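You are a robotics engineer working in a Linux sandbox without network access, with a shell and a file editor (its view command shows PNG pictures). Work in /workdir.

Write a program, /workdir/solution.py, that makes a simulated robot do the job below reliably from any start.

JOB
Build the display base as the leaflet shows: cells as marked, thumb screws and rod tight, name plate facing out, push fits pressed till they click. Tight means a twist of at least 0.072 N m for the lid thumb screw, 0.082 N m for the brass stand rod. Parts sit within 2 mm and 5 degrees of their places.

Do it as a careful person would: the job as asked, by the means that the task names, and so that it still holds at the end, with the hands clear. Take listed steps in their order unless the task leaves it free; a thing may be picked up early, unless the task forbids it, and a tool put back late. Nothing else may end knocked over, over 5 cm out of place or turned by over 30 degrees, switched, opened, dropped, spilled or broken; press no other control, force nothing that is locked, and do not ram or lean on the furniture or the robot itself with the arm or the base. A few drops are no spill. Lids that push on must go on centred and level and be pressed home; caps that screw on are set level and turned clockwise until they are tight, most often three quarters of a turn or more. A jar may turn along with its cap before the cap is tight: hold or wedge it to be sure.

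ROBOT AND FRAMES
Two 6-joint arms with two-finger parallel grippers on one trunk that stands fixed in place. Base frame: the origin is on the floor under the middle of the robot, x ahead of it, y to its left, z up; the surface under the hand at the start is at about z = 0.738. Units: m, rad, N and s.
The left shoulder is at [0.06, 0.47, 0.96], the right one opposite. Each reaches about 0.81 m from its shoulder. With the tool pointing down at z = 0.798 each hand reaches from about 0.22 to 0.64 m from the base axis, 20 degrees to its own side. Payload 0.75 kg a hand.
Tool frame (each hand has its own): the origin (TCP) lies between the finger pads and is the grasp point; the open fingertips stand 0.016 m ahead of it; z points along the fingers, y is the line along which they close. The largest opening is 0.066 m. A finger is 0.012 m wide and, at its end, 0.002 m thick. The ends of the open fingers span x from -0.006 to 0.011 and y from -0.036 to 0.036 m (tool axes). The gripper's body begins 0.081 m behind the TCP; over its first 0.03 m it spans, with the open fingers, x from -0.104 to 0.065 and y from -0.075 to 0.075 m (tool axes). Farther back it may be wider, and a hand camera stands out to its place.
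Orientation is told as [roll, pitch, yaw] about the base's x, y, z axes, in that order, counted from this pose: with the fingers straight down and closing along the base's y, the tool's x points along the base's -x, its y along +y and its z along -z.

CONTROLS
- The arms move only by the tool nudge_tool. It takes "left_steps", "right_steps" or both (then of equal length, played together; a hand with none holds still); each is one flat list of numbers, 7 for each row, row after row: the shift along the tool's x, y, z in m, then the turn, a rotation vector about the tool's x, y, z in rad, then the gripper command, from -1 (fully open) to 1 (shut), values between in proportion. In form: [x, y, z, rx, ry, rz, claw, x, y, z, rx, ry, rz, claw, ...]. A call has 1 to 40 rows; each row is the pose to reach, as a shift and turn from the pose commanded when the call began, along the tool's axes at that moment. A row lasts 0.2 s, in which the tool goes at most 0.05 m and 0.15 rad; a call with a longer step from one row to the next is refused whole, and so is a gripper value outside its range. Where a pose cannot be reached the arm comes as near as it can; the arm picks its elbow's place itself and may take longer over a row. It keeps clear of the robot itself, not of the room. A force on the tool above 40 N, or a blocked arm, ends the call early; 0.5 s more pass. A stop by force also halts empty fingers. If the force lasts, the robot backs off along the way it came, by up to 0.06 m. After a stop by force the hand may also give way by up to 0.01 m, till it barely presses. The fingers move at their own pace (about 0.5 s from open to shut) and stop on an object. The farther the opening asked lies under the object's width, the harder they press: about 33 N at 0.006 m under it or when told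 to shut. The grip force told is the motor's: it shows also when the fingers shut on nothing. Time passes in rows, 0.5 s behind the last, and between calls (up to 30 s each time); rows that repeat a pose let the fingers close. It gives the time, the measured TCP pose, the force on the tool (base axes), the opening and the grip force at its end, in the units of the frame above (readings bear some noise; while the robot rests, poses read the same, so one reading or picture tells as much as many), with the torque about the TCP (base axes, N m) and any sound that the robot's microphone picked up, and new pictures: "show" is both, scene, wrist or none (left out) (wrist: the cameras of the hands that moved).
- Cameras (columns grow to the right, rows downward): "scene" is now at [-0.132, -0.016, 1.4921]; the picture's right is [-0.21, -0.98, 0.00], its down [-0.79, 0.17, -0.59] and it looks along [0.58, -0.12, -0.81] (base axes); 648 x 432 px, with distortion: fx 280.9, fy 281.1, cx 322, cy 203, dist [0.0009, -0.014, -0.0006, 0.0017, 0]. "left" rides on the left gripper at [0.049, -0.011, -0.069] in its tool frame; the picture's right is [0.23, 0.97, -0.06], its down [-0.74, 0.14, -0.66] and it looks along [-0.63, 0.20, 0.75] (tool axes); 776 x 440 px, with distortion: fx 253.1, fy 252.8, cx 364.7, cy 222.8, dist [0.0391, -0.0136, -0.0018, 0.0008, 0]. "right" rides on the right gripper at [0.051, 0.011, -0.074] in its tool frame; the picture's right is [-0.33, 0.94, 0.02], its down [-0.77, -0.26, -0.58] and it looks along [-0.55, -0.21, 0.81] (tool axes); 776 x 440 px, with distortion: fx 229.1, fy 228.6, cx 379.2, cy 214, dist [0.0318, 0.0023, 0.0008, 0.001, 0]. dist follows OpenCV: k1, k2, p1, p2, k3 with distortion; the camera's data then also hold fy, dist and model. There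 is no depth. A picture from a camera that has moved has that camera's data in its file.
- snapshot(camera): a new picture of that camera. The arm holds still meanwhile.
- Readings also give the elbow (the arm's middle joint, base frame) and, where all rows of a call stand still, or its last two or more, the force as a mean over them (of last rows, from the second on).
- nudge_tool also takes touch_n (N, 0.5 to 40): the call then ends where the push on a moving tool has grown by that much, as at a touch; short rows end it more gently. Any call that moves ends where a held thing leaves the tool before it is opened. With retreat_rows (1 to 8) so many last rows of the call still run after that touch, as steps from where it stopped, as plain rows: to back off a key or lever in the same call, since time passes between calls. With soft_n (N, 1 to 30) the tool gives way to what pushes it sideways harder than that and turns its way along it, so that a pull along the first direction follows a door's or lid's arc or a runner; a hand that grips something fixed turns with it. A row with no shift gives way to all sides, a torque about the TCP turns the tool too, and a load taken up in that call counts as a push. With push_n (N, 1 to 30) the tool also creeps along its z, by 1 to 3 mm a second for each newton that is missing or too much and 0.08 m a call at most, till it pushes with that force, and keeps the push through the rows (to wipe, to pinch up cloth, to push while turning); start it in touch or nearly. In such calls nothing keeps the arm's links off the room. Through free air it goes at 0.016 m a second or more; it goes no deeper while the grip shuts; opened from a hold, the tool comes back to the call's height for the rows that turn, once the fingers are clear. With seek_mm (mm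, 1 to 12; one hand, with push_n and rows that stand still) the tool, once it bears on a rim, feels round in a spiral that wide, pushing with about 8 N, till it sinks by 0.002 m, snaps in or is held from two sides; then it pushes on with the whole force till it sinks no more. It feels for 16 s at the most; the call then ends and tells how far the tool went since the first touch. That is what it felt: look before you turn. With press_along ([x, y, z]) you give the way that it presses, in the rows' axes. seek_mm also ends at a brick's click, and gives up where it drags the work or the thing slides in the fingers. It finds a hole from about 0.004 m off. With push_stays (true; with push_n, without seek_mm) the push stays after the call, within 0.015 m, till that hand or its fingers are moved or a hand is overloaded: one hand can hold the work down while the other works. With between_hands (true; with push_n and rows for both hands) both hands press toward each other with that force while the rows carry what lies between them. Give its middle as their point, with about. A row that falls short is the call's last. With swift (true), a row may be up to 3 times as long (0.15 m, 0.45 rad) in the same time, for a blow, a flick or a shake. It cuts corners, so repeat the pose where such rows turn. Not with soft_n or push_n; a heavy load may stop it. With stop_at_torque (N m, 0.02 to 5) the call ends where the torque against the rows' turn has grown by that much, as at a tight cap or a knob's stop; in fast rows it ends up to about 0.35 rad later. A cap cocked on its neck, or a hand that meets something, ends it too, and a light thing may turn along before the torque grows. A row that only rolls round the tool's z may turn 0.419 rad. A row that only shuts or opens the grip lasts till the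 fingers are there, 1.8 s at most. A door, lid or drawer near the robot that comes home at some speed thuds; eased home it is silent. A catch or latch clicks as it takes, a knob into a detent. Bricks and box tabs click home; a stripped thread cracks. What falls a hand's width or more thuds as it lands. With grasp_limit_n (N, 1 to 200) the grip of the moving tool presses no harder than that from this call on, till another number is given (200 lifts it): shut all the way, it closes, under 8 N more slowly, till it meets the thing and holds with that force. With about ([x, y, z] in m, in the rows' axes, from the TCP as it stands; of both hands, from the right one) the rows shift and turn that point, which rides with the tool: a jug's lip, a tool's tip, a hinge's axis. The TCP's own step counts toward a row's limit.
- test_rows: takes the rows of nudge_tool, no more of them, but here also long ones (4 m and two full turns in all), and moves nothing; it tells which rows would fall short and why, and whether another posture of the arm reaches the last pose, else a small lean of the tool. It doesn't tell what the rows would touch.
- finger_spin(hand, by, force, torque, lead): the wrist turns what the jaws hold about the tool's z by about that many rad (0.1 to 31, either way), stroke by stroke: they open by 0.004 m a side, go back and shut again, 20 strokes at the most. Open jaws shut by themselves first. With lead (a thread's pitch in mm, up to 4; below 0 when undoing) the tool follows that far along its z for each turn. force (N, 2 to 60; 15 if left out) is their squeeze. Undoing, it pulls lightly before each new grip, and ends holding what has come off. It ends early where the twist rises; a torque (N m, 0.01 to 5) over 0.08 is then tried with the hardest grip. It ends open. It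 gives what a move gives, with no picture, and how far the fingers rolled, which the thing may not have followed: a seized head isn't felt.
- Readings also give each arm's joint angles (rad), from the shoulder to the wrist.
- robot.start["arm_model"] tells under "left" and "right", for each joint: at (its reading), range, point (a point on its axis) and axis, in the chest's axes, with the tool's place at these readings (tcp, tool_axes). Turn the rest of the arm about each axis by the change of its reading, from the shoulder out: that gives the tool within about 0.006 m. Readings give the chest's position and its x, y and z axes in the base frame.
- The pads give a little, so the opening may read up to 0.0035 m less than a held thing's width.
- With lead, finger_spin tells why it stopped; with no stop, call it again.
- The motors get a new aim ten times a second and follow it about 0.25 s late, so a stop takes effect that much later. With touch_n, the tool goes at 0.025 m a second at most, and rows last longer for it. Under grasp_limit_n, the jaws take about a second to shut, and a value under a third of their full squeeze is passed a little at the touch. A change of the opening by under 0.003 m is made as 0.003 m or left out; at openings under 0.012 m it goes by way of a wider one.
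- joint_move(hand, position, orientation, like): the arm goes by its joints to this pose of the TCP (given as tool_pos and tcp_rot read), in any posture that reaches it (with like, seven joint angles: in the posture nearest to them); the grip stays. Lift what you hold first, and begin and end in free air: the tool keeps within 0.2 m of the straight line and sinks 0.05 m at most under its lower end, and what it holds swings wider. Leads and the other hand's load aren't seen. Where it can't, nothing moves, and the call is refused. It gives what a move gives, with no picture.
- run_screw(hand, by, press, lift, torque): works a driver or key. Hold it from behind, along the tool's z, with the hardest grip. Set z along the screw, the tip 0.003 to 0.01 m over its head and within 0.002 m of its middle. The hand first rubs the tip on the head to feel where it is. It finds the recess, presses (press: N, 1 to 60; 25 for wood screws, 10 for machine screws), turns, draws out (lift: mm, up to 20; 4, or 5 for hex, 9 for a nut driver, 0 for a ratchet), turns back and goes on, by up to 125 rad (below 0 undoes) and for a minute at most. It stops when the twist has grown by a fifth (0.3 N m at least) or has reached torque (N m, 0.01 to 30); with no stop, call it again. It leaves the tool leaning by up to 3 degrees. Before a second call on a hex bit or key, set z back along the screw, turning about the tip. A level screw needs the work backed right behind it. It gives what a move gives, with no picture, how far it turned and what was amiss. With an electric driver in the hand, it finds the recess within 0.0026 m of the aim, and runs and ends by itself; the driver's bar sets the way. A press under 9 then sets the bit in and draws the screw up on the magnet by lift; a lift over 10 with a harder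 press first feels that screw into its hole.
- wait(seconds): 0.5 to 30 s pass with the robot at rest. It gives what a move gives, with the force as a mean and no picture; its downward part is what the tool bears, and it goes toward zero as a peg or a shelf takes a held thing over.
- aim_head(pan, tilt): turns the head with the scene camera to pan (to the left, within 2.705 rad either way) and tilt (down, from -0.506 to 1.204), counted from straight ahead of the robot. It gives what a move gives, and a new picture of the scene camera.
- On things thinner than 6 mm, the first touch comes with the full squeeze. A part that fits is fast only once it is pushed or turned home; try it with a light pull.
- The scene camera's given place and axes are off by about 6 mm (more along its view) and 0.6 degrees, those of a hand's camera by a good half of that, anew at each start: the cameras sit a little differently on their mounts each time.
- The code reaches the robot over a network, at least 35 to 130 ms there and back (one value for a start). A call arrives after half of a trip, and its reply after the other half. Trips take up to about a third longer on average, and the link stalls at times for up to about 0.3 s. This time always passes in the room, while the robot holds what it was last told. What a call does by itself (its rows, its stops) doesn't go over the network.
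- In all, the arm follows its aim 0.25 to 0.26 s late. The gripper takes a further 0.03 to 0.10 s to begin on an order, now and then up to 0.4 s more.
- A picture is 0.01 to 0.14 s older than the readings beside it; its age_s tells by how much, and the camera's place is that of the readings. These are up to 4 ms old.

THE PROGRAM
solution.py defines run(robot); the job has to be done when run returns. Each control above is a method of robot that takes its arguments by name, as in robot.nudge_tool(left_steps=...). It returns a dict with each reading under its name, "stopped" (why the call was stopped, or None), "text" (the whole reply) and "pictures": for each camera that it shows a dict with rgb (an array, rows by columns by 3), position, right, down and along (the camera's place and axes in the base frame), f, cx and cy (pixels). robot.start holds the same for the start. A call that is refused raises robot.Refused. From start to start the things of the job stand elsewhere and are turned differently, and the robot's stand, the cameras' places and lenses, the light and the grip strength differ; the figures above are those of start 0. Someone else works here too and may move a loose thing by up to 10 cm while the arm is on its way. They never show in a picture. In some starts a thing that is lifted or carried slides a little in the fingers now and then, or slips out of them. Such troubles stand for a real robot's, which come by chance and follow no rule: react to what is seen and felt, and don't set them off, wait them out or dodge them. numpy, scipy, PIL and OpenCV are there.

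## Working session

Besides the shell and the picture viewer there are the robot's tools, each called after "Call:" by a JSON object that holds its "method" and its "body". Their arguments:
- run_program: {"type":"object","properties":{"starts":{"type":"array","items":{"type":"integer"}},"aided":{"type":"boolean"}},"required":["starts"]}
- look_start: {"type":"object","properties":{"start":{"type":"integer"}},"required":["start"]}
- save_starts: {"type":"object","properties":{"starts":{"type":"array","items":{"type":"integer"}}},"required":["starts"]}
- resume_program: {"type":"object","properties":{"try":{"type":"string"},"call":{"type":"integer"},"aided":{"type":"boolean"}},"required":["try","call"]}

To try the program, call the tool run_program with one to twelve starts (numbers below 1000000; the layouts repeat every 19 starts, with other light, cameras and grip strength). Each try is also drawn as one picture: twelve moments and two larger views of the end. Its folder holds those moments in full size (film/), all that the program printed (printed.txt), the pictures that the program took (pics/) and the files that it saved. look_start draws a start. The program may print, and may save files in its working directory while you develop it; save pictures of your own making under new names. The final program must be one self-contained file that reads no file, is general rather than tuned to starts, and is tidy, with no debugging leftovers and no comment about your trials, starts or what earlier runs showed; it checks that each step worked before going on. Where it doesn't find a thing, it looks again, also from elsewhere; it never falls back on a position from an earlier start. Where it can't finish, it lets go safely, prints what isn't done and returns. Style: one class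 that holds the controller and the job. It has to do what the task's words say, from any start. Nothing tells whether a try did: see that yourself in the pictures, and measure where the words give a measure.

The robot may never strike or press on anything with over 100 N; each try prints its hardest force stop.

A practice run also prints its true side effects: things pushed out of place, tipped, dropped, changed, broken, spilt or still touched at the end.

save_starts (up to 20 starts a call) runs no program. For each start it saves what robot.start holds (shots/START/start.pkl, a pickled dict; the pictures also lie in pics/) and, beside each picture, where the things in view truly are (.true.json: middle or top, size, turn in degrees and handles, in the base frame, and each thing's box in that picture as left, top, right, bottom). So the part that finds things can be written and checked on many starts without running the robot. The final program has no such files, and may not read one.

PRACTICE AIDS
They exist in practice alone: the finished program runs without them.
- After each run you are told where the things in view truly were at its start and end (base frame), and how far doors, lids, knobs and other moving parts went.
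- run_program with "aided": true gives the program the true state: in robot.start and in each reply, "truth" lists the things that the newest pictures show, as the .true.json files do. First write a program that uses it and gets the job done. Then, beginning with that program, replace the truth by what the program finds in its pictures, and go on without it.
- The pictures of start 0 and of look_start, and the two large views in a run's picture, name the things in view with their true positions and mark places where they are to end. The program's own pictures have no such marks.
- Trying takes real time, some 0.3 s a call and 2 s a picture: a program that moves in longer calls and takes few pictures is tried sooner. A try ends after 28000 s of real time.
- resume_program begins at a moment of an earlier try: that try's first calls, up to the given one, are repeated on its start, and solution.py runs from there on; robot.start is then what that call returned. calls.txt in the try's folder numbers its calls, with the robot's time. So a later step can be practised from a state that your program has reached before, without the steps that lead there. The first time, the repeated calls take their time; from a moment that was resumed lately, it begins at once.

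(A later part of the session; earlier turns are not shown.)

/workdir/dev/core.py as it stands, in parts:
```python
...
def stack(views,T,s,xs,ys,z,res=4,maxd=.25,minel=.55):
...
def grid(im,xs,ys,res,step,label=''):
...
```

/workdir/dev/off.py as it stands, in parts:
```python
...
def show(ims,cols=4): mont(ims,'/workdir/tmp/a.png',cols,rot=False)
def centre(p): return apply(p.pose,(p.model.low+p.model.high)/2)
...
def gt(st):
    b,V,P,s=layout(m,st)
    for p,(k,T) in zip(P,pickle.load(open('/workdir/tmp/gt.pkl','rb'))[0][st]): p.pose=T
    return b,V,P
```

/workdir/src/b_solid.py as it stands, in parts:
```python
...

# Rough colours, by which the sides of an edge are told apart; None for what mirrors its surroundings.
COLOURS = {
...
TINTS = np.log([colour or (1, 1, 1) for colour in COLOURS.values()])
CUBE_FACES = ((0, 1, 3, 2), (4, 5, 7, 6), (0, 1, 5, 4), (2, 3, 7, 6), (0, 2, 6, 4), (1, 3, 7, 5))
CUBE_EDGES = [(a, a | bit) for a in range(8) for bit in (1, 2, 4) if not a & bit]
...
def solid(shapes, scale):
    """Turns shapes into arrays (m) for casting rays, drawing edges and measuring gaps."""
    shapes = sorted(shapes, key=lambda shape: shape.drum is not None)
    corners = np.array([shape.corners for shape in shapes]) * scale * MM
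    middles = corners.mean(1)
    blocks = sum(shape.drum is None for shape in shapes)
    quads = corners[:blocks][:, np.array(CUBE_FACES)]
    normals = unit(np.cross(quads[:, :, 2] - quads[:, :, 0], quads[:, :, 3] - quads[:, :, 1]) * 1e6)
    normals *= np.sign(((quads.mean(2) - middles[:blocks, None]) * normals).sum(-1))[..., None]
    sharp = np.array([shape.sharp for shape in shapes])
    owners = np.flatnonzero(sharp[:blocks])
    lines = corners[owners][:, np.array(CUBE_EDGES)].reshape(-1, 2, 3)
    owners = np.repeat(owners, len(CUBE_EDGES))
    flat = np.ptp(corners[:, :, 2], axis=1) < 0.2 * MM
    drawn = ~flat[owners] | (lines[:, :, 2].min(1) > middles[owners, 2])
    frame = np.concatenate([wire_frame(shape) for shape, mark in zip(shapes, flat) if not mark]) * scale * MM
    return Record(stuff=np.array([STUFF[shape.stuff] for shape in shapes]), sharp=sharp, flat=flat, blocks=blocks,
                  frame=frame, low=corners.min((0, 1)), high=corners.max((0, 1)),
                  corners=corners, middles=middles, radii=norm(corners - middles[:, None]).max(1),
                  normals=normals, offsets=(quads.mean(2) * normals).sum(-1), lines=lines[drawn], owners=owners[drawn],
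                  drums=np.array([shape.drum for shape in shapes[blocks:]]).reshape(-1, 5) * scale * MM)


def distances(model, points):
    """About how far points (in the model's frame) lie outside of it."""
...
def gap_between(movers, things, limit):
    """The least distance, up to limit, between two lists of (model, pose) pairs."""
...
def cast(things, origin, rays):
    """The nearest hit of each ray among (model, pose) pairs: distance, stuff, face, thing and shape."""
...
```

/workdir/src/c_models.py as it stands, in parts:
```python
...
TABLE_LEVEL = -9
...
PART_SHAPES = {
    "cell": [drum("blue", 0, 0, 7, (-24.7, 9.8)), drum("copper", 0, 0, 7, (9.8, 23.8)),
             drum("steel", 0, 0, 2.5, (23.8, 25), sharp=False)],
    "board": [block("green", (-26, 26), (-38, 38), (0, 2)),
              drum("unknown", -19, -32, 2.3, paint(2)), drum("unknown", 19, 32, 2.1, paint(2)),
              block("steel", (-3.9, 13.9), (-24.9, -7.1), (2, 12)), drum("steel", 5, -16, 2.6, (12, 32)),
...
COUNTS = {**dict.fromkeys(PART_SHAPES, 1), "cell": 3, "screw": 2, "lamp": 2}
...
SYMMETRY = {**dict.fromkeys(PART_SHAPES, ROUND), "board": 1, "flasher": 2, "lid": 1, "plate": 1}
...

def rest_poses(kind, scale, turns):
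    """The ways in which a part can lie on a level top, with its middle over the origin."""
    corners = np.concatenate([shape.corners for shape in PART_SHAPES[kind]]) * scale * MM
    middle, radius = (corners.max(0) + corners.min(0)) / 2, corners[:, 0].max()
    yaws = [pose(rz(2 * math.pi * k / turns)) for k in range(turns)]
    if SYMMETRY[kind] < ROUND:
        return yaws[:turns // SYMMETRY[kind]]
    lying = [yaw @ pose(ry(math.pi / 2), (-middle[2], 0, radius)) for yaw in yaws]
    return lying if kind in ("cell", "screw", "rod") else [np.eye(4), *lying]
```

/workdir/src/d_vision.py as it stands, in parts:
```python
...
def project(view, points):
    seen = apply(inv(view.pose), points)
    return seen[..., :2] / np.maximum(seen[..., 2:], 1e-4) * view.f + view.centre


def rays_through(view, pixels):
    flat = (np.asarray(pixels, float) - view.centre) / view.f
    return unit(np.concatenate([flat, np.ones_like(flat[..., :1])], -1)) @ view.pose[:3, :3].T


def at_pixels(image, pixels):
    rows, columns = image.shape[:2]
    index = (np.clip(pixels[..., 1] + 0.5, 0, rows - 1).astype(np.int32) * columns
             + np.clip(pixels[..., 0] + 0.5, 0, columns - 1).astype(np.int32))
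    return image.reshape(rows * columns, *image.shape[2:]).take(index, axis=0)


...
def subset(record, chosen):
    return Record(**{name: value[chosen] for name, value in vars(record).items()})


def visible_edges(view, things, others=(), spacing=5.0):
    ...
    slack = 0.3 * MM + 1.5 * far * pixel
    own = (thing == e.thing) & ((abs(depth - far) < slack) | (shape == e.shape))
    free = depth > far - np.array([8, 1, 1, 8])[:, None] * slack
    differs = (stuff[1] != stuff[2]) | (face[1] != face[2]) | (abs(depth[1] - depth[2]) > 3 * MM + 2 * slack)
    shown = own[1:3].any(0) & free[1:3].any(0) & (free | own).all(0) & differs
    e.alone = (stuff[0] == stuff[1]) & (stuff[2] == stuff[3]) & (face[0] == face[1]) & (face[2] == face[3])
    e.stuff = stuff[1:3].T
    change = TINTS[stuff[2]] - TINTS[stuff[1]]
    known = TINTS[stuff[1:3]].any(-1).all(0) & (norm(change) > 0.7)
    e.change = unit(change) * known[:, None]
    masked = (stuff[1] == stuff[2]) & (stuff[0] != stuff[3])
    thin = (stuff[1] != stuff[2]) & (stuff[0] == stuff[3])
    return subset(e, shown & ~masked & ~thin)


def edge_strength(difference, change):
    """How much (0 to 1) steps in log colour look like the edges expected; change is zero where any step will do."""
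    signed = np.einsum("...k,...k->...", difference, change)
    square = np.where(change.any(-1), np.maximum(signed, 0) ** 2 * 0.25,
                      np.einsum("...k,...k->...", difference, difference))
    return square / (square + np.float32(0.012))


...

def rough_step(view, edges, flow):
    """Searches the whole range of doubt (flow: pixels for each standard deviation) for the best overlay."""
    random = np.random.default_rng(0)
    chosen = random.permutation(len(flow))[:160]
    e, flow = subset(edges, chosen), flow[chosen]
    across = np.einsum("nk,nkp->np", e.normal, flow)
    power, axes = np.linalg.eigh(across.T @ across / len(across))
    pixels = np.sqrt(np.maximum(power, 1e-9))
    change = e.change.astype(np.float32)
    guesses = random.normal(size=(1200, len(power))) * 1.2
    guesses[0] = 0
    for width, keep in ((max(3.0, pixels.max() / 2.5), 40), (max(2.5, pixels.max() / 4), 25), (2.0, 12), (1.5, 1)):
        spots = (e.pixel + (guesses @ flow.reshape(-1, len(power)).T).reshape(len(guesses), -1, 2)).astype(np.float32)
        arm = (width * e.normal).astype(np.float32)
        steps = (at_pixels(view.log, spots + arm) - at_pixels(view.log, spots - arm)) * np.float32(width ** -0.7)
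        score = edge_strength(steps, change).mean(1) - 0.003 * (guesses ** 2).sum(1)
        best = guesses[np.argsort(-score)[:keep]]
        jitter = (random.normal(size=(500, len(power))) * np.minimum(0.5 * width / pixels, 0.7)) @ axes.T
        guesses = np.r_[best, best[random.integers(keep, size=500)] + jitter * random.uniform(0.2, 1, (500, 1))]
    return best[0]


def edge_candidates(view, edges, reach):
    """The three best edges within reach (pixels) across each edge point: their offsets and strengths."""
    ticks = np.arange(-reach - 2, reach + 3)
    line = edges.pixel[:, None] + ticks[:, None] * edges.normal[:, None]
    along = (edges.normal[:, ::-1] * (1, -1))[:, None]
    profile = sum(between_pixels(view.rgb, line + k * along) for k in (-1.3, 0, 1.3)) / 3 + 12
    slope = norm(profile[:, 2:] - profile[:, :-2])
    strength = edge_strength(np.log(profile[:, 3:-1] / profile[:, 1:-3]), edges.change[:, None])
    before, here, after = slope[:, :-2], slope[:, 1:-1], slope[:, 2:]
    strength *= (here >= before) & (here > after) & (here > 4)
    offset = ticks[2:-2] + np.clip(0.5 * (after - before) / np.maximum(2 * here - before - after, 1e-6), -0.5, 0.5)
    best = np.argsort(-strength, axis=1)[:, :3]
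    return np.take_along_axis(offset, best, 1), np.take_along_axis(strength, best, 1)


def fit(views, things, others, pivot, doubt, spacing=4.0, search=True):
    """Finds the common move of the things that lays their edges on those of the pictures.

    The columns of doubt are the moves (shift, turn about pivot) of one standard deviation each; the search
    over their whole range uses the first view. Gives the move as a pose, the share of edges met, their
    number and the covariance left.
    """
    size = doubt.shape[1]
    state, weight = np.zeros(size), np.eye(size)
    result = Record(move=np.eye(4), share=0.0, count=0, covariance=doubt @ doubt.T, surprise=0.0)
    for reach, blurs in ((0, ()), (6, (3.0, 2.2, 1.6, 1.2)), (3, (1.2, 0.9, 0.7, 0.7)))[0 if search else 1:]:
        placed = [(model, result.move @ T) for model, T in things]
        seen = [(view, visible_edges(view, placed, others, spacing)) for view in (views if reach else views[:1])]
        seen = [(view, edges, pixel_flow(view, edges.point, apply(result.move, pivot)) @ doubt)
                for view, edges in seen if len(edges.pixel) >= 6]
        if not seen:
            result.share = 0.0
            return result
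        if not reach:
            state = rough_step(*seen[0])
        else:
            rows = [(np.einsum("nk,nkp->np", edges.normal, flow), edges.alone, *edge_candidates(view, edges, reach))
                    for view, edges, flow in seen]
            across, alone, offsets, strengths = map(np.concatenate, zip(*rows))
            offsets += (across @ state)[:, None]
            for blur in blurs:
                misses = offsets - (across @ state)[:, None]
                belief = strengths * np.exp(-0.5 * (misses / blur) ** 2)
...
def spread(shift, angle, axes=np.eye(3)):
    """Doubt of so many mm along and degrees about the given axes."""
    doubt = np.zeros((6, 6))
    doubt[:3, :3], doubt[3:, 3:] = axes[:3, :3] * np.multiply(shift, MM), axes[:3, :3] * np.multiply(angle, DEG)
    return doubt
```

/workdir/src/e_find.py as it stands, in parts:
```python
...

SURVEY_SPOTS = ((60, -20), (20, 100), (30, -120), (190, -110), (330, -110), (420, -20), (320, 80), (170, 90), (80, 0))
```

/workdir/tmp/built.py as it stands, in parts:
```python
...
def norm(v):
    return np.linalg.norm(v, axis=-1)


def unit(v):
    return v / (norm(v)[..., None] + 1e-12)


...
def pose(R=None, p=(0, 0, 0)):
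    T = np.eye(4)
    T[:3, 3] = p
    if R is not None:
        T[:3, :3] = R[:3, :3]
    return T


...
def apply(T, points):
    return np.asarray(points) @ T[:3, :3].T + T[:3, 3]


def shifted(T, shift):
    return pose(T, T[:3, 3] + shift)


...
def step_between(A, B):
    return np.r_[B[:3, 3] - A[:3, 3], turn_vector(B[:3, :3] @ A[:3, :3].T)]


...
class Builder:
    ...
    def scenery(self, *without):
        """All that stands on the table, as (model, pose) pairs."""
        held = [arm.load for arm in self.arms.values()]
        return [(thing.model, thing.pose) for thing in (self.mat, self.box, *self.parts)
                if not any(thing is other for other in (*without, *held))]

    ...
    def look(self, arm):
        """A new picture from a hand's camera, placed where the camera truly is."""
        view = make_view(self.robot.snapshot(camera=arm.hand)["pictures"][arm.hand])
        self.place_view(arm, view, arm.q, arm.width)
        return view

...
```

View /workdir/tmp/a.png

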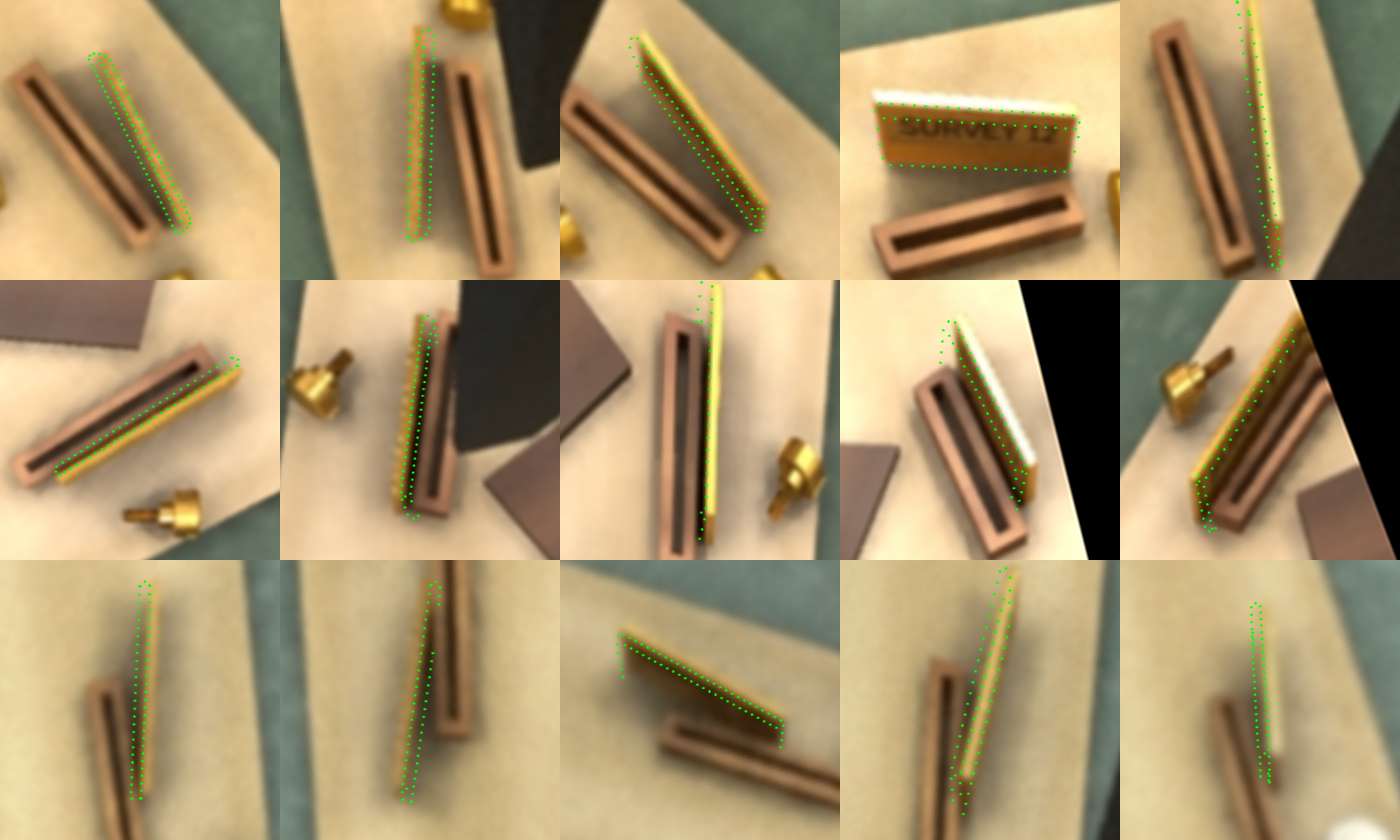

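```bash
cd /workdir && export OMP_NUM_THREADS=1 OPENBLAS_NUM_THREADS=1 && python - <<'E'
import re
def sub(f,a,b):
    t=open(f).read();assert t.count(a)==1,(f,a,t.count(a));open(f,'w').write(t.replace(a,b))
t=open('src/b_solid.py').read()
i=t.index('# Rough colours');j=t.index('CUBE_FACES')
t=t[:i]+'''# Rough colours beside the mat's, and by how much (in log) their brightness and their hue vary.
COLOURS = {
    "unknown": (120, 110, 95, 0.8, 0.3), "steel": (126, 120, 106, 0.5, 0.1), "chrome": (155, 135, 100, 0.2, 0.05),
    "mat": (215, 185, 135, 0.2, 0.035), "pine": (185, 150, 108, 0.33, 0.06), "beech": (180, 128, 82, 0.33, 0.06),
    "walnut": (108, 80, 60, 0.18, 0.05), "table": (94, 108, 88, 0.25, 0.05), "black": (40, 36, 31, 0.33, 0.08),
    "finger": (30, 29, 27, 0.3, 0.08), "holder": (62, 58, 54, 0.3, 0.1), "brass": (155, 108, 35, 0.45, 0.16),
    "copper": (172, 95, 36, 0.33, 0.16), "blue": (54, 68, 112, 0.23, 0.09), "green": (46, 97, 56, 0.16, 0.13),
    "red": (160, 50, 42, 0.3, 0.16), "white": (237, 233, 202, 0.13, 0.05), "grey": (222, 215, 194, 0.22, 0.055),
}
STUFF = {name: number for number, name in enumerate(COLOURS)}
TINTS = np.log(np.array(list(COLOURS.values()))[:, :3] + 12)
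VARIETY = np.array(list(COLOURS.values()))[:, [3, 4, 4]] * (1, 0.85, 1.2)
'''+t[j:]
open('src/b_solid.py','w').write(t)
sub('src/d_vision.py','''    known = TINTS[stuff[1:3]].any(-1).all(0) & (norm(change) > 0.7)
''','''    mirrors = (VARIETY[stuff, 0] >= 0.5) | ((stuff == STUFF["brass"]) & (face == 5))
    known = ~mirrors[1:3].any(0) & (norm(change) > 0.75)
''')
t=open('src/d_vision.py').read()
i=t.index('def rough_step');j=t.index('def edge_candidates')
t=t[:i]+'''def rough_step(seen):
    """Searches the whole range of doubt for the best overlay; the flows are pixels for each standard deviation."""
    random = np.random.default_rng(0)
    chosen = [random.permutation(len(flow))[:200 // len(seen)] for _, _, flow in seen]
    seen = [(view, subset(edges, some), flow[some]) for (view, edges, flow), some in zip(seen, chosen)]
    across = np.concatenate([np.einsum("nk,nkp->np", e.normal, flow) for _, e, flow in seen])
    power, axes = np.linalg.eigh(across.T @ across / len(across))
    pixels = np.sqrt(np.maximum(power, 1e-9))
    guesses = random.normal(size=(1200, len(power))) * 1.2
    guesses[0] = 0
    for width, keep in ((max(3.0, pixels.max() / 2.5), 40), (max(2.5, pixels.max() / 4), 25), (2.0, 12), (1.5, 1)):
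        score = -0.003 * (guesses ** 2).sum(1)
        for view, e, flow in seen:
            spots = (e.pixel + (guesses @ flow.reshape(-1, len(power)).T).reshape(len(guesses), -1, 2)).astype(np.float32)
            arm = (width * e.normal).astype(np.float32)
            steps = (at_pixels(view.log, spots + arm) - at_pixels(view.log, spots - arm)) * np.float32(width ** -0.7)
            score += edge_strength(steps, e.change.astype(np.float32)).sum(1) / len(across)
        best = guesses[np.argsort(-score)[:keep]]
        jitter = (random.normal(size=(500, len(power))) * np.minimum(0.5 * width / pixels, 0.7)) @ axes.T
        guesses = np.r_[best, best[random.integers(keep, size=500)] + jitter * random.uniform(0.2, 1, (500, 1))]
    return best[0]


'''+t[j:]
open('src/d_vision.py','w').write(t)
sub('src/d_vision.py','views[:1])]','views[:3])]')
sub('src/d_vision.py','rough_step(*seen[0])','rough_step(seen)')
sub('src/d_vision.py','uses the first view.','uses the first three views.')
t=open('src/c_models.py').read()
i=t.index('def rest_poses')
t=t[:i]+'''# The turns that lay a part on the faces on which it can rest, the usual one first.
UPRIGHT, ON_SIDE, ON_HEAD = np.eye(3), ry(math.pi / 2), ry(math.pi)
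FACES = {"cell": [ON_SIDE], "board": [UPRIGHT], "lid": [UPRIGHT], "rod": [UPRIGHT, ON_SIDE],
         "flasher": [UPRIGHT, rx(math.pi / 2), ON_HEAD], "plate": [UPRIGHT, rx(math.pi / 2)],
         "screw": [ON_SIDE, ON_HEAD], "lamp": [UPRIGHT, ON_SIDE], "cap": [UPRIGHT, ON_SIDE, ON_HEAD],
         "mount": [UPRIGHT, ry(70 * DEG), ry(150 * DEG)]}


def rest_poses(kind, model, face, turns):
    """The poses of a part that rests on one face on the level 0, with its middle over the origin."""
    upright = abs(face[2, 2]) > 0.99
    T = pose(face, -face @ model.middle)
    T = shifted(T, -apply(T, model.frame)[:, 2].min() * UP)
    return [pose(rz(2 * math.pi * k / turns)) @ T for k in range(max(turns // SYMMETRY[kind], 1) if upright else turns)]


'''
open('src/c_models.py','w').write(t.replace('9)]\n\n\n# The turns','9)]\n# The turns'))
sub('src/b_solid.py','frame=frame, low=corners.min((0, 1)), high=corners.max((0, 1)),','frame=frame, low=low, high=high, middle=(low + high) / 2,')
sub('src/b_solid.py','    return Record(stuff=np.array([STUFF','    low, high = corners.min((0, 1)), corners.max((0, 1))\n    return Record(stuff=np.array([STUFF')
t=open('src/e_find.py').read()
i=t.index('SURVEY_SPOTS')
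t=t[:i]+'''def ground(things, places):
    """The height of the things' top under each place."""
    sky = np.array([0, 0, 8.0])
    rays = unit(places.reshape(-1, 3) - sky)
    depth = cast(things, sky, rays)[0]
    return np.maximum(sky[2] + depth * rays[:, 2], TABLE_LEVEL * MM).reshape(places.shape[:-1])


def expect(view, things):
    """Notes in a view which stuff each pixel would show with only these things there, and how it would look."""
    rows, columns = view.valid.shape
    pixels = np.stack(np.meshgrid(np.arange(0, columns, 2), np.arange(0, rows, 2)), -1)
    hits = cast([*things, *view.cover], view.pose[:3, 3], rays_through(view, pixels.reshape(-1, 2)))
    view.depth, view.stuff = (a.reshape(pixels.shape[:2]) for a in hits[:2])
    view.depth[ndimage.binary_dilation(view.stuff == STUFF["finger"], iterations=5) | ~view.valid[::2, ::2]] = 0
    view.tints = TINTS.copy()
    for name, affected in (("mat", slice(None)), ("table", STUFF["table"])):
        sample = view.log[::2, ::2][(view.stuff == STUFF[name]) & (view.depth > 0) & (view.depth < 0.45)]
        if len(sample) > 200:
            view.tints[affected] += np.median(sample, 0) - view.tints[STUFF[name]]


def likeness(view, colours, stuff):
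    """The log likelihood that log colours belong to a stuff."""
    red, green, blue = np.moveaxis(colours - view.tints[stuff].astype(np.float32), -1, 0)
    odd = (np.stack([green, red - green, blue - green], -1) / VARIETY[stuff]) ** 2
    return -4 * np.log1p(odd.sum(-1) / 5) - np.log(VARIETY[stuff]).sum(-1)


def evidence(view, pixels, stuffs):
    """How much (-1 to 1) pixels speak for the likeliest of some stuffs rather than for what is expected there."""
    colours = at_pixels(view.log, pixels)
    best = np.max([likeness(view, colours, stuff) for stuff in stuffs], 0)
    rival = np.maximum(likeness(view, colours, at_pixels(view.stuff, pixels / 2)), 0)
    return np.tanh((best - rival) / 3)


def in_sight(view, points, pixels):
    return at_pixels(view.depth, pixels / 2) > norm(points - view.pose[:3, 3]) - 4 * MM


def colour_match(views, model, T):
    """How much (-1 to 1) the pictures' colours speak for a part at the pose T."""
    marks = [np.zeros(3)]
    for view in views:
        frame = project(view, apply(T, model.frame))
        pixels = np.stack(np.meshgrid(*np.linspace(frame.min(0), frame.max(0), 26).T), -1).reshape(-1, 2)
        depth, stuff = cast([(model, T)], view.pose[:3, 3], rays_through(view, pixels))[:2]
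        shown = (depth < at_pixels(view.depth, pixels / 2) + 2 * MM) & (stuff != STUFF["unknown"])
        marks.append(evidence(view, pixels[shown], [stuff[shown]]))
    return np.concatenate(marks).mean()


def likely_poses(views, kind, model, things):
    """Resting poses of a part in which all pictures show its colours."""
    pitch, rim = 3 * MM, 40
    x, y = np.meshgrid(np.arange(-0.54, 0.54, pitch), np.arange(-0.23, 0.26, pitch))
    floor = np.stack([x, y, ground(things, np.stack([x, y, 0 * x], -1))], -1)
    levels = np.array([3, 8, 13, 18, 24, 45, 70, 95][:8 if kind == "rod" else 5]) * MM
    points = floor + levels[:, None, None, None] * UP
    total, count = np.zeros((2, *points.shape[:-1]), np.float32)
    for view in views:
        rows, columns = view.depth.shape
        marks = evidence(view, 2.0 * np.stack(np.meshgrid(np.arange(columns), np.arange(rows)), -1),
                         set(model.stuff) - {STUFF["unknown"]})
        close = norm(floor[..., :2] - view.pose[:2, 3]) < 1.3 * view.pose[2, 3]
        pixels = project(view, points[:, close])
        seen = in_sight(view, points[:, close], pixels)
        total[:, close] += seen * at_pixels(marks, pixels / 2)
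        count[:, close] += seen
    volume = np.pad(total / (count + 0.7), ((0, 0), (rim, rim), (rim, rim)))
    inside = np.random.default_rng(0).uniform(model.low, model.high, (1500, 3))
    inside = inside[distances(model, inside) < 0][:70]
    guesses = []
    for number, face in enumerate(FACES[kind]):
        poses, scores = rest_poses(kind, model, face, 36 if norm(model.high - model.low) > 0.055 else 16), []
        for T in poses:
            body = apply(T, inside)
            cells = np.c_[abs(body[:, 2:] - levels).argmin(1), np.round(body[:, 1::-1] / pitch).astype(int) + rim]
            scores.append(sum(volume[k, i:i + x.shape[0], j:j + x.shape[1]] for k, i, j in cells) / len(cells))
        scores = np.array(scores)
        best = scores.max(0)
        peaks = np.argwhere((best == ndimage.maximum_filter(best, 9)) & (best > 0.03))
        for i, j in sorted(peaks, key=lambda peak: -best[tuple(peak)])[:3 if number else 8]:
            guesses.append((best[i, j] - 0.1 * bool(number), number, shifted(poses[scores[:, i, j].argmax()], floor[i, j])))
    return sorted(guesses, key=lambda guess: -guess[0])


def find_parts(views, kind, model, things, wanted):
    """The poses of up to so many loose parts of one kind, among the things that are known."""
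    for view in views:
        expect(view, things)
    found = []
    for hint, face, guess in likely_poses(views, kind, model, things):
        middle = apply(guess, model.middle)
        near = sorted((view for view in views if in_sight(view, middle, project(view, middle))),
                      key=lambda view: norm(view.pose[:3, 3] - middle))[:5]
        alike = SYMMETRY[kind] > 1 and abs(guess[2, 2]) > 0.99
        for yaw in (0,) if alike else (0, 180) if norm(model.high - model.low) > 0.04 else (0, 90, 180, 270):
            T = pose(rz(yaw * DEG), middle) @ pose(p=-middle) @ guess
            lean = 1.5 if kind in ("lid", "plate", "rod") else 6
            for rough in (1, 0.4):
                result = fit(near, [(model, T)], things, middle, rough * spread((2, 2, 3), (lean, lean, 6)), 2.5)
                T = result.move @ T
                if result.share < 0.4:
                    break
            match = colour_match(near, model, T)
            gap = gap_between([(model, T)], things, 0.01)
            score = result.share + 0.6 * match - 0.06 * bool(face) - 0.05 * max(abs(gap) / MM - 1.5, 0)
            found.append(Record(score=score, pose=T, info=(hint, face, result.share, match, gap / MM)))
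    chosen = []
    for find in sorted(found, key=lambda find: -find.score):
        if gap_between([(model, find.pose)], [(model, other.pose) for other in chosen], MM) > -0.3 * MM and all(
                norm(apply(find.pose, model.middle) - apply(other.pose, model.middle)) > 0.01 for other in chosen):
            chosen.append(find)
    return chosen


'''+t[i:]
open('src/e_find.py','w').write(t)
open('dev/ed.py','w').write('''def sub(f,a,b):
    import glob;f,=glob.glob('/workdir/src/'+f+'*.py') if len(f)<3 else [f]
    t=open(f).read();assert t.count(a)==1,(f,a,t.count(a));open(f,'w').write(t.replace(a,b))
def between(f,a,b,new):
    """replaces from the start of a up to the start of b"""
    import glob;f,=glob.glob('/workdir/src/'+f+'*.py') if len(f)<3 else [f]
    t=open(f).read();assert t.count(a)==1,(f,a,t.count(a));i=t.index(a);j=t.index(b,i+1) if b else len(t);open(f,'w').write(t[:i]+new+t[j:])
''')
E
python tmp/t5.py | head -19 | cut -c1-60
cat > tmp/t7.py <<'E'
import sys;sys.path.insert(0,'/workdir/dev')
from off import *
for st in map(int,sys.argv[1:]):
    b,V,P=gt(st);b.parts=[];print('layout',st)
    for kind in ('lid','board','mount','rod','plate','cell','flasher','cap','lamp','screw'):
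        t=time.time();mod=solid(PART_SHAPES[kind],b.scale);F=find_parts(V,kind,mod,b.scenery()+b.furniture,COUNTS[kind]);s=''
        for k,f in enumerate(F[:COUNTS[kind]+1]):
            c=apply(f.pose,mod.middle);p=min((p for p in P if p.kind==kind),key=lambda p:norm(centre(p)-c))
            ang=math.acos(min(1,f.pose[:3,2]@p.pose[:3,2])) if SYMMETRY[kind]>1 else norm(step_between(f.pose,p.pose)[3:])
            s+=(' || ' if k==COUNTS[kind] else ' | ')+'%.2f d%.0f a%.0f %s'%(f.score,norm(centre(p)-c)*1e3,ang/DEG,'[%.2f %d %.2f %.2f %.1f]'%f.info)
            if k<COUNTS[kind]: b.parts.append(Record(kind=kind,model=mod,pose=f.pose))
        print(' ',kind,'%.0fs'%(time.time()-t),s,flush=True)
E
python tmp/t7.py 0 > tmp/o1 & python tmp/t7.py 8; wait; cat tmp/o1
```

```text
0  lid 0.95/1.2 pla 0.77/1.8 cel 0.87/3.5 cel 0.96/2.1 cel 0
1  lid 0.93/1.6 pla 0.79/0.4 cel 0.84/0.7 cel 0.94/0.3 cel 0
2  lid 0.91/0.7 pla 0.86/1.8 cel 0.93/1.4 cel 0.96/1.1 cel 0
3  lid 0.93/1.0 pla 0.76/1.3 cel 0.86/1.2 cel 0.93/1.8 cel 0
4  lid 0.93/1.0 pla 0.73/0.6 cel 0.94/0.8 cel 0.96/0.6 cel 0
5  lid 0.94/0.8 pla 0.86/1.9 cel 0.92/1.7 cel 0.93/2.0 cel 0
6  lid 0.93/1.0 pla 0.81/1.3 cel 0.83/2.2 cel 0.97/2.6 cel 0
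7  lid 0.89/1.0 pla 0.85/0.9 cel 0.92/1.3 cel 0.97/1.6 cel 0
8  lid 0.95/1.4 pla 0.77/0.8 cel 0.90/1.0 cel 0.97/1.4 cel 0
9  lid 0.91/1.6 pla 0.85/1.4 cel 0.91/2.0 cel 0.90/2.9 cel 0
10  lid 0.93/1.4 pla 0.72/2.2 cel 0.93/2.7 cel 0.87/2.8 cel 
11  lid 0.94/1.2 pla 0.89/1.6 cel 0.94/2.4 cel 0.94/1.7 cel 
12  lid 0.90/1.6 pla 0.83/1.0 cel 0.95/2.0 cel 0.95/1.7 cel 
13  lid 0.92/0.3 pla 0.70/0.6 cel 0.99/1.3 cel 0.97/1.1 cel 
14  lid 0.94/1.3 pla 0.85/1.2 cel 0.90/2.3 cel 0.96/1.4 cel 
15  lid 0.90/2.0 pla 0.68/1.1 cel 0.94/2.1 cel 0.91/2.6 cel 
16  lid 0.93/0.6 pla 0.76/1.6 cel 0.91/1.5 cel 0.94/1.7 cel 
17  lid 0.96/1.1 pla 0.83/1.1 cel 0.96/0.6 cel 0.95/1.1 cel 
18  lid 0.92/2.5 pla 0.61/2.8 cel 0.97/2.2 cel 0.96/2.8 cel 
layout 8
  lid 4s  | 1.47 d0 a0 [0.80 0 0.95 0.86 -0.2] || -0.14 d561 a147 [0.06 0 0.14 -0.48 0.8]
  board 3s  | 1.19 d0 a0 [0.55 0 0.88 0.51 -0.4] || -0.11 d182 a172 [0.34 0 0.28 -0.64 1.6]
  mount 3s  | 1.26 d0 a0 [0.67 0 0.84 0.70 0.4] || 0.30 d113 a4 [0.49 0 0.09 0.34 -0.2]
  rod 3s  | 0.70 d846 a3 [0.62 0 0.26 0.75 -0.4] || 0.65 d0 a0 [0.42 0 0.83 0.57 -12.0]
  plate 3s  | 0.99 d2 a177 [0.44 0 0.63 0.64 -1.8] || 0.58 d342 a132 [0.10 1 0.44 0.51 3.5]
  cell 3s  | 1.27 d0 a0 [0.59 0 0.99 0.48 -0.2] | 1.21 d0 a0 [0.59 0 0.90 0.52 -0.4] | 1.18 d0 a0 [0.56 0 0.94 0.39 -0.2] || -0.34 d422 a20 [0.65 0 0.15 -0.81 -0.3]
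  flasher 3s  | 1.17 d0 a2 [0.50 0 0.92 0.41 0.2] || -0.09 d81 a7 [0.55 0 0.35 -0.59 -3.2]
  cap 4s  | 1.09 d0 a3 [0.62 1 0.70 0.74 -0.6] || 0.13 d288 a87 [0.49 0 0.20 0.05 3.5]
  lamp 3s  | 0.96 d0 a1 [0.61 0 0.65 0.51 0.1] | 0.92 d0 a1 [0.57 0 0.66 0.42 0.2] || 0.79 d493 a75 [0.64 1 0.56 0.85 -5.8]
  screw 4s  | 1.12 d0 a0 [0.48 0 0.73 0.65 -0.9] | 1.09 d0 a0 [0.47 0 0.75 0.56 0.3] || 0.71 d339 a147 [0.64 0 0.24 0.77 -1.5]
layout 0
  lid 3s  | 1.44 d0 a0 [0.81 0 0.94 0.83 -0.6] || -0.18 d788 a51 [0.08 0 0.11 -0.49 -0.4]
  board 3s  | 1.11 d0 a0 [0.60 0 0.87 0.40 -0.0] || -0.13 d338 a179 [0.39 0 0.28 -0.69 -0.8]
  mount 3s  | 1.24 d0 a1 [0.59 0 0.86 0.63 -0.1] || 0.55 d831 a150 [0.62 2 0.04 0.96 -1.3]
  rod 3s  | 0.52 d873 a2 [0.49 0 0.17 0.59 0.4] || 0.35 d11 a0 [0.54 0 0.65 0.43 -12.7]
  plate 3s  | 1.13 d0 a1 [0.26 0 0.88 0.42 0.4] || 0.61 d290 a156 [0.44 0 0.30 0.52 -0.0]
  cell 3s  | 1.29 d0 a0 [0.67 0 0.97 0.53 -0.6] | 1.28 d0 a0 [0.65 0 0.96 0.55 -0.1] | 1.20 d0 a0 [0.66 0 0.87 0.55 -0.1] || -0.22 d680 a169 [0.59 0 0.31 -0.82 -2.1]
  flasher 4s  | 1.04 d0 a0 [0.45 0 0.91 0.22 0.1] || -0.23 d190 a96 [0.51 1 0.35 -0.86 0.2]
  cap 4s  | 1.28 d0 a1 [0.72 0 0.89 0.65 0.6] || 0.26 d146 a8 [0.65 0 0.22 0.07 -0.1]
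  lamp 4s  | 0.99 d0 a2 [0.62 0 0.65 0.57 -0.4] | 0.92 d1 a2 [0.76 0 0.54 0.63 0.1] || 0.46 d372 a93 [0.65 1 0.18 0.76 -3.8]
  screw 4s  | 1.20 d0 a0 [0.61 0 0.82 0.63 -0.1] | 1.16 d0 a2 [0.50 0 0.79 0.63 -0.4] || 0.63 d269 a69 [0.53 0 0.31 0.53 -0.8]Traceback (most recent call last):
  File "/workdir/tmp/t5.py", line 35, in <module>
    print(k,len(x),np.median(f,0),f.std(0),'between',per.std(0),np.exp(np.median(x[:,:3],0))*(np.array(COLOURS['mat'])+12)-12)
                                                                ~~~~~~~~~~~~~~~~~~~~~~~~~~~~^^~~~~~~~~~~~~~~~~~~~~~~~~~~~~
ValueError: operands could not be broadcast together with shapes (3,) (5,) 
```

```bash
cd /workdir && export OMP_NUM_THREADS=1 OPENBLAS_NUM_THREADS=1 && PYTHONPATH=dev python - <<'E'
from ed import *
between('e','def expect(','def likeness','''def expect(view, things):
    """Notes in a view which stuff each pixel would show with only these things there, and how it would look."""
    rows, columns = view.valid.shape
    view.grid = np.stack(np.meshgrid(np.arange(0.0, columns, 2), np.arange(0.0, rows, 2)), -1)
    hits = cast([*things, *view.cover], view.pose[:3, 3], rays_through(view, view.grid.reshape(-1, 2)))
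    view.depth, view.stuff = (a.reshape(view.grid.shape[:2]) for a in hits[:2])
    view.depth[ndimage.binary_dilation(view.stuff == STUFF["finger"], iterations=5) | ~view.valid[::2, ::2]] = 0
    view.tints = TINTS.astype(np.float32)
    for name, affected in (("mat", slice(None)), ("table", STUFF["table"])):
        sample = view.log[::2, ::2][(view.stuff == STUFF[name]) & (view.depth > 0) & (view.depth < 0.45)]
        if len(sample) > 200:
            view.tints[affected] += np.median(sample, 0) - view.tints[STUFF[name]]


def expect_too(view, model, T):
    """Adds one more thing to what a view is expected to show."""
    frame = project(view, apply(T, model.frame))
    near = ((view.grid >= frame.min(0)) & (view.grid <= frame.max(0))).all(-1)
    depth, stuff = cast([(model, T)], view.pose[:3, 3], rays_through(view, view.grid[near]))[:2]
    view.stuff[near] = np.where(depth < view.depth[near], stuff, view.stuff[near])
    view.depth[near] = np.minimum(depth, view.depth[near])


''')
sub('e','view.tints[stuff].astype(np.float32), -1','view.tints[stuff], -1')
sub('e','''        rows, columns = view.depth.shape
        marks = evidence(view, 2.0 * np.stack(np.meshgrid(np.arange(columns), np.arange(rows)), -1),
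                         set(model.stuff) - {STUFF["unknown"]})
''','''        marks = evidence(view, view.grid, set(model.stuff) - {STUFF["unknown"]})
''')
sub('e','''    floor = np.stack([x, y, ground(things, np.stack([x, y, 0 * x], -1))], -1)
''','''    floor = np.stack([x, y, np.minimum(ground(things, np.stack([x, y, 0 * x], -1)), MM if kind == "rod" else 0.05)], -1)
''')
between('e','def find_parts(','SURVEY_SPOTS','''def find_parts(views, kind, model, things):
    """The poses of the loose parts of one kind among the things that the views expect, the surest first."""
    found = []
    for hint, face, guess in likely_poses(views, kind, model, things):
        middle = apply(guess, model.middle)
        near = sorted((view for view in views if in_sight(view, middle, project(view, middle))),
                      key=lambda view: norm(view.pose[:3, 3] - middle))[:5]
        alike = SYMMETRY[kind] > 1 and abs(guess[2, 2]) > 0.99
        for yaw in (0,) if alike else (0, 180) if norm(model.high - model.low) > 0.04 else (0, 90, 180, 270):
            T = pose(rz(yaw * DEG), middle) @ pose(p=-middle) @ guess
            rise, lean = (1.5, 1.5) if kind in ("lid", "plate", "rod") else (3, 6)
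            for rough in (1, 0.4):
                result = fit(near, [(model, T)], things, middle, rough * spread((2, 2, rise), (lean, lean, 6)), 2.5)
                T = result.move @ T
                if result.share < 0.35:
                    break
            if result.share > 0.35:
                match = colour_match(near, model, T)
                gap = 0 if kind == "rod" else gap_between([(model, T)], things, 0.01)
                score = result.share + 0.5 * match - 0.08 * bool(face) - 0.05 * max(abs(gap) / MM - 1.5, 0)
                found.append(Record(score=score, pose=T, info=(hint, face, result.share, match, gap / MM)))
    chosen = []
    for find in sorted(found, key=lambda find: -find.score):
        if gap_between([(model, find.pose)], [(model, other.pose) for other in chosen], MM) > -1.2 * MM and all(
                norm(apply(find.pose, model.middle) - apply(other.pose, model.middle)) > 0.01 for other in chosen):
            chosen.append(find)
    return chosen


''')
sub('b','(1, 0.85, 1.2)','(1, 0.85, 1.2)')
sub('tmp/t7.py',"    for kind in","    for v in V: expect(v,b.scenery()+b.furniture)\n    for kind in")
sub('tmp/t7.py',",COUNTS[kind]);s=''",");s=''")
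sub('tmp/t7.py',"pose=f.pose))","pose=f.pose));[expect_too(v,mod,f.pose) for v in V]")
between('tmp/t7.py',"            s+=","            if k<COUNTS","""            odd=(f.score<.85 or norm(centre(p)-c)>.0015 or (ang>.1 and not(kind=='plate' and ang>3))) if k<COUNTS[kind] else f.score>.65
            s+=(' || ' if k==COUNTS[kind] else ' ')+'%.2f'%f.score+odd*(' d%.0f a%.0f %s'%(norm(centre(p)-c)*1e3,ang/DEG,'[%.2f %d %.2f %.2f %.1f]'%f.info))
""")
sub('tmp/t7.py',"print(' ',kind,'%.0fs'%(time.time()-t),s,flush=True)","print(' ',kind[:3],s+' MISSING'*(len(F)<COUNTS[kind]),end='',flush=True)")
sub('tmp/t7.py',"print('layout',st)","print('\\n',st,end='')")
E
time (python tmp/t7.py 0 1 2 3 4 5 6 7 8 9 > tmp/o1 & python tmp/t7.py 10 11 12 13 14 15 16 17 18 > tmp/o2; wait); cat tmp/o1 tmp/o2
```

```text
 0
 10Traceback (most recent call last):
  File "/workdir/tmp/t7.py", line 12, in <module>
    s+=(' || ' if k==COUNTS[kind] else ' ')+'%.2f'%f.score+odd*(' d%.0f a%.0f %s'%(norm(centre(p)-c)*1e3,ang/DEG,'[%.2f %d %.2f %.2f %.1f]'%f.info))
                                                           ~~~^^~~~~~~~~~~~~~~~~~~~~~~~~~~~~~~~~~~~~~~~~~~~~~~~~~~~~~~~~~~~~~~~~~~~~~~~~~~~~~~~~~~~~
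TypeError: can't multiply sequence by non-int of type 'numpy.bool'
Traceback (most recent call last):
  File "/workdir/tmp/t7.py", line 12, in <module>
    s+=(' || ' if k==COUNTS[kind] else ' ')+'%.2f'%f.score+odd*(' d%.0f a%.0f %s'%(norm(centre(p)-c)*1e3,ang/DEG,'[%.2f %d %.2f %.2f %.1f]'%f.info))
                                                           ~~~^^~~~~~~~~~~~~~~~~~~~~~~~~~~~~~~~~~~~~~~~~~~~~~~~~~~~~~~~~~~~~~~~~~~~~~~~~~~~~~~~~~~~~
TypeError: can't multiply sequence by non-int of type 'numpy.bool'

real	0m3.537s
user	0m6.274s
sys	0m0.572s
```

```bash
cd /workdir && export OMP_NUM_THREADS=1 OPENBLAS_NUM_THREADS=1 && sed -i 's/+odd\*(/+bool(odd)*(/' tmp/t7.py && time (python tmp/t7.py 0 1 2 3 4 5 6 7 8 9 > tmp/o1 & python tmp/t7.py 10 11 12 13 14 15 16 17 18 > tmp/o2; wait); cat tmp/o1 tmp/o2
```

```text
 0  lid  1.35  boa  1.07  mou  1.18  rod  1.12  pla  1.04  cel  1.23 1.23 1.15  fla  1.02  cap  1.21  lam  0.93 0.85 d1 a2 [0.76 0 0.54 0.61 0.1] || 0.38  scr  1.14 1.09 || 0.35
 1  lid  1.31  boa  1.19 || -0.39  mou  1.12 || 0.32  rod  1.10  pla  1.00 || 0.46  cel  1.26 1.25 1.15  fla  MISSING  cap  1.19  lam  0.92 0.86  scr  1.25 1.21 || 0.57
 2  lid  1.30  boa  1.04  mou  1.30  rod  1.18  pla  1.08 || 0.68 d260 a22 [0.55 0 0.38 0.60 0.3]  cel  1.26 1.21 1.21 || -0.10  fla  1.13 || -0.13  cap  1.21  lam  0.92 0.83 d2 a2 [0.68 0 0.56 0.55 -1.5] || 0.75 d419 a90 [0.71 1 0.40 0.90 -2.0]  scr  1.06 1.02
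 3  lid  1.38  boa  MISSING  mou  1.14  rod  1.12  pla  0.58 d330 a146 [0.19 1 0.38 0.57 1.2] || 0.57  cel  1.16 0.02 d153 a83 [0.67 0 0.42 -0.79 -0.9] MISSING  fla  -0.11 d146 a172 [0.42 2 0.45 -0.96 -0.3]  cap  1.18  lam  0.92 0.80 d0 a0 [0.65 0 0.50 0.60 -0.5] || 0.36  scr  1.09 1.06 || 0.65 d342 a33 [0.34 0 0.58 0.16 -0.7]
 4  lid  1.34  boa  0.95  mou  1.09  rod  1.20  pla  0.82 d1 a1 [0.16 0 0.70 0.25 0.2] || 0.62  cel  1.24 1.20 MISSING  fla  -0.14 d229 a177 [0.32 2 0.42 -0.95 -0.4] || -0.14  cap  MISSING  lam  MISSING  scr  1.15 0.65 d10 a125 [0.53 0 0.49 0.47 -3.0] || 0.45
 5  lid  1.37  boa  1.12  mou  1.04 || 0.52  rod  1.15  pla  1.13 || 0.72 d294 a8 [0.22 0 0.48 0.47 -0.3]  cel  1.18 1.12 0.06 d180 a44 [0.63 0 0.47 -0.82 -1.4]  fla  0.99  cap  1.18  lam  0.91 0.89 || 0.75 d217 a96 [0.66 1 0.44 0.78 -1.1]  scr  1.04 0.63 d7 a88 [0.44 1 0.59 0.28 -1.9] || 0.59
 6  lid  1.31 || -0.10  boa  1.13  mou  1.19 || -0.12  rod  1.08  pla  0.38 d6 a5 [0.43 0 0.54 -0.09 -3.7]  cel  1.22 1.13 1.05 || 0.03  fla  1.00 || 0.02  cap  1.11 || 0.41  lam  0.97 0.87 || 0.74 d294 a96 [0.67 1 0.48 0.79 -2.7]  scr  0.61 d10 a110 [0.47 0 0.49 0.24 0.7] 0.42 d7 a18 [0.48 0 0.47 0.16 -4.1] || 0.34
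 7  lid  1.33  boa  1.25 || -0.61  mou  1.19  rod  1.16  pla  0.95 || 0.37  cel  1.27 1.23 1.18 || -0.11  fla  1.13 || 0.04  cap  1.14  lam  0.90 0.83 d394 a80 [0.66 1 0.52 0.80 -1.7] || 0.76 d0 a1 [0.61 0 0.54 0.46 -0.4]  scr  1.07 1.07 || 0.38
 8  lid  1.38  boa  1.14  mou  1.18  rod  1.14  pla  1.06 || 0.48  cel  1.23 1.16 0.05 d182 a18 [0.57 0 0.46 -0.81 -1.6]  fla  1.13 || -0.19  cap  0.87 d1 a89 [0.58 2 0.59 0.73 0.0]  lam  MISSING  scr  1.07 1.03 || 0.32
 9  lid  1.32  boa  1.14  mou  1.25 || 0.25  rod  1.21  pla  0.80 d6 a179 [0.18 0 0.74 0.27 -3.1] || 0.44  cel  1.21 1.20 0.03 d217 a94 [0.68 0 0.37 -0.68 -1.4]  fla  1.07 || -0.14  cap  1.23  lam  0.96 0.90  scr  0.98 0.73 d7 a86 [0.35 1 0.66 0.30 0.0] || 0.51
 10  lid  1.35  boa  1.08 || -0.64  mou  1.29 || 0.21  rod  1.10  pla  0.72 d2 a180 [0.50 0 0.67 0.09 -0.8] || 0.39  cel  1.22 1.21 1.18 || -0.02  fla  1.00 || -0.06  cap  1.12  lam  0.91 0.87 || 0.68 d511 a76 [0.76 1 0.43 0.76 -2.4]  scr  1.14 1.00 || 0.28
 11  lid  1.36  boa  1.10  mou  1.29  rod  1.11  pla  1.09  cel  1.25 1.21 1.20 || -0.13  fla  1.07 || 0.03  cap  1.19 || 0.57  lam  0.94 d1 a6 [0.61 0 0.63 0.62 -1.0] 0.93  scr  1.19 1.18 || 0.60
 12  lid  1.19  boa  1.09  mou  1.30  rod  1.19  pla  1.03  cel  1.27 1.26 1.23 || -0.08  fla  -0.14 d386 a18 [0.50 0 0.53 -0.67 -8.1] || -0.30  cap  1.24  lam  1.01 0.81 d1 a8 [0.69 0 0.56 0.52 0.3] || 0.31  scr  1.15 1.10 || 0.73 d175 a94 [0.67 0 0.40 0.66 0.7]
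 13  lid  1.21  boa  0.28 d7 a178 [0.46 0 0.46 -0.08 -4.4]  mou  1.22  rod  1.10  pla  0.57 d6 a180 [0.15 0 0.63 0.09 -3.7]  cel  1.22 1.21 1.19 || 0.09  fla  1.16 d1 a180 [0.50 2 0.95 0.56 -0.3] || -0.26  cap  1.22  lam  0.96 0.72 d253 a82 [0.58 1 0.53 0.83 -4.4] || 0.71 d252 a84 [0.58 1 0.44 0.73 -1.9]  scr  1.08 1.06 || 0.33
 14  lid  1.32  boa  1.12  mou  1.26 || -0.04  rod  1.16  pla  1.10 || 0.51  cel  1.23 1.18 1.17 || -0.00  fla  1.06 || -0.16  cap  1.19  lam  0.94 0.90  scr  1.16 1.14 || -0.23
 15  lid  1.35  boa  0.86  mou  1.29  rod  1.23  pla  0.84 d0 a178 [0.46 0 0.65 0.38 -1.3] || 0.53  cel  1.22 1.21 0.06 d268 a83 [0.72 0 0.44 -0.77 -0.5] || 0.04  fla  1.06 || -0.26  cap  1.19  lam  0.96 0.90 || 0.56  scr  1.16 1.08 || 0.29
 16  lid  1.38  boa  1.12  mou  1.22 || -0.18  rod  1.03  pla  0.67 d3 a2 [0.40 0 0.59 0.16 -0.7] || 0.48  cel  1.19 1.17 1.17 || -0.11  fla  -0.11 d642 a90 [0.44 1 0.39 -0.83 0.3]  cap  1.01  lam  0.87 d1 a7 [0.68 0 0.59 0.56 -1.0] 0.84 d1 a10 [0.71 0 0.56 0.61 -2.0] || 0.24  scr  1.17 1.00 || -0.01
 17  lid  1.38  boa  1.12 || -0.61  mou  1.24 || 0.12  rod  1.08  pla  0.80 d5 a180 [0.20 0 0.81 0.17 -3.5] || 0.70 d279 a62 [0.47 0 0.37 0.66 -1.4]  cel  1.30 1.25 1.23 || 0.06  fla  1.11 || -0.22  cap  1.26 || 0.48  lam  0.88 0.84 d0 a0 [0.63 0 0.56 0.57 0.2] || 0.64  scr  1.16 1.13 || 0.70 d337 a3 [0.56 0 0.39 0.70 2.3]
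 18  lid  1.33  boa  1.21  mou  1.30 || -0.18  rod  1.03  pla  0.44 d309 a147 [0.20 1 0.41 0.21 -0.5]  cel  1.23 1.22 1.21  fla  1.12 || -0.16  cap  1.26  lam  0.87 0.77 d1 a3 [0.71 0 0.51 0.53 -1.7]  scr  0.96 0.54 d11 a125 [0.44 0 0.49 0.10 1.2] || 0.18
real	2m47.586s
user	5m21.717s
sys	0m1.057s
```

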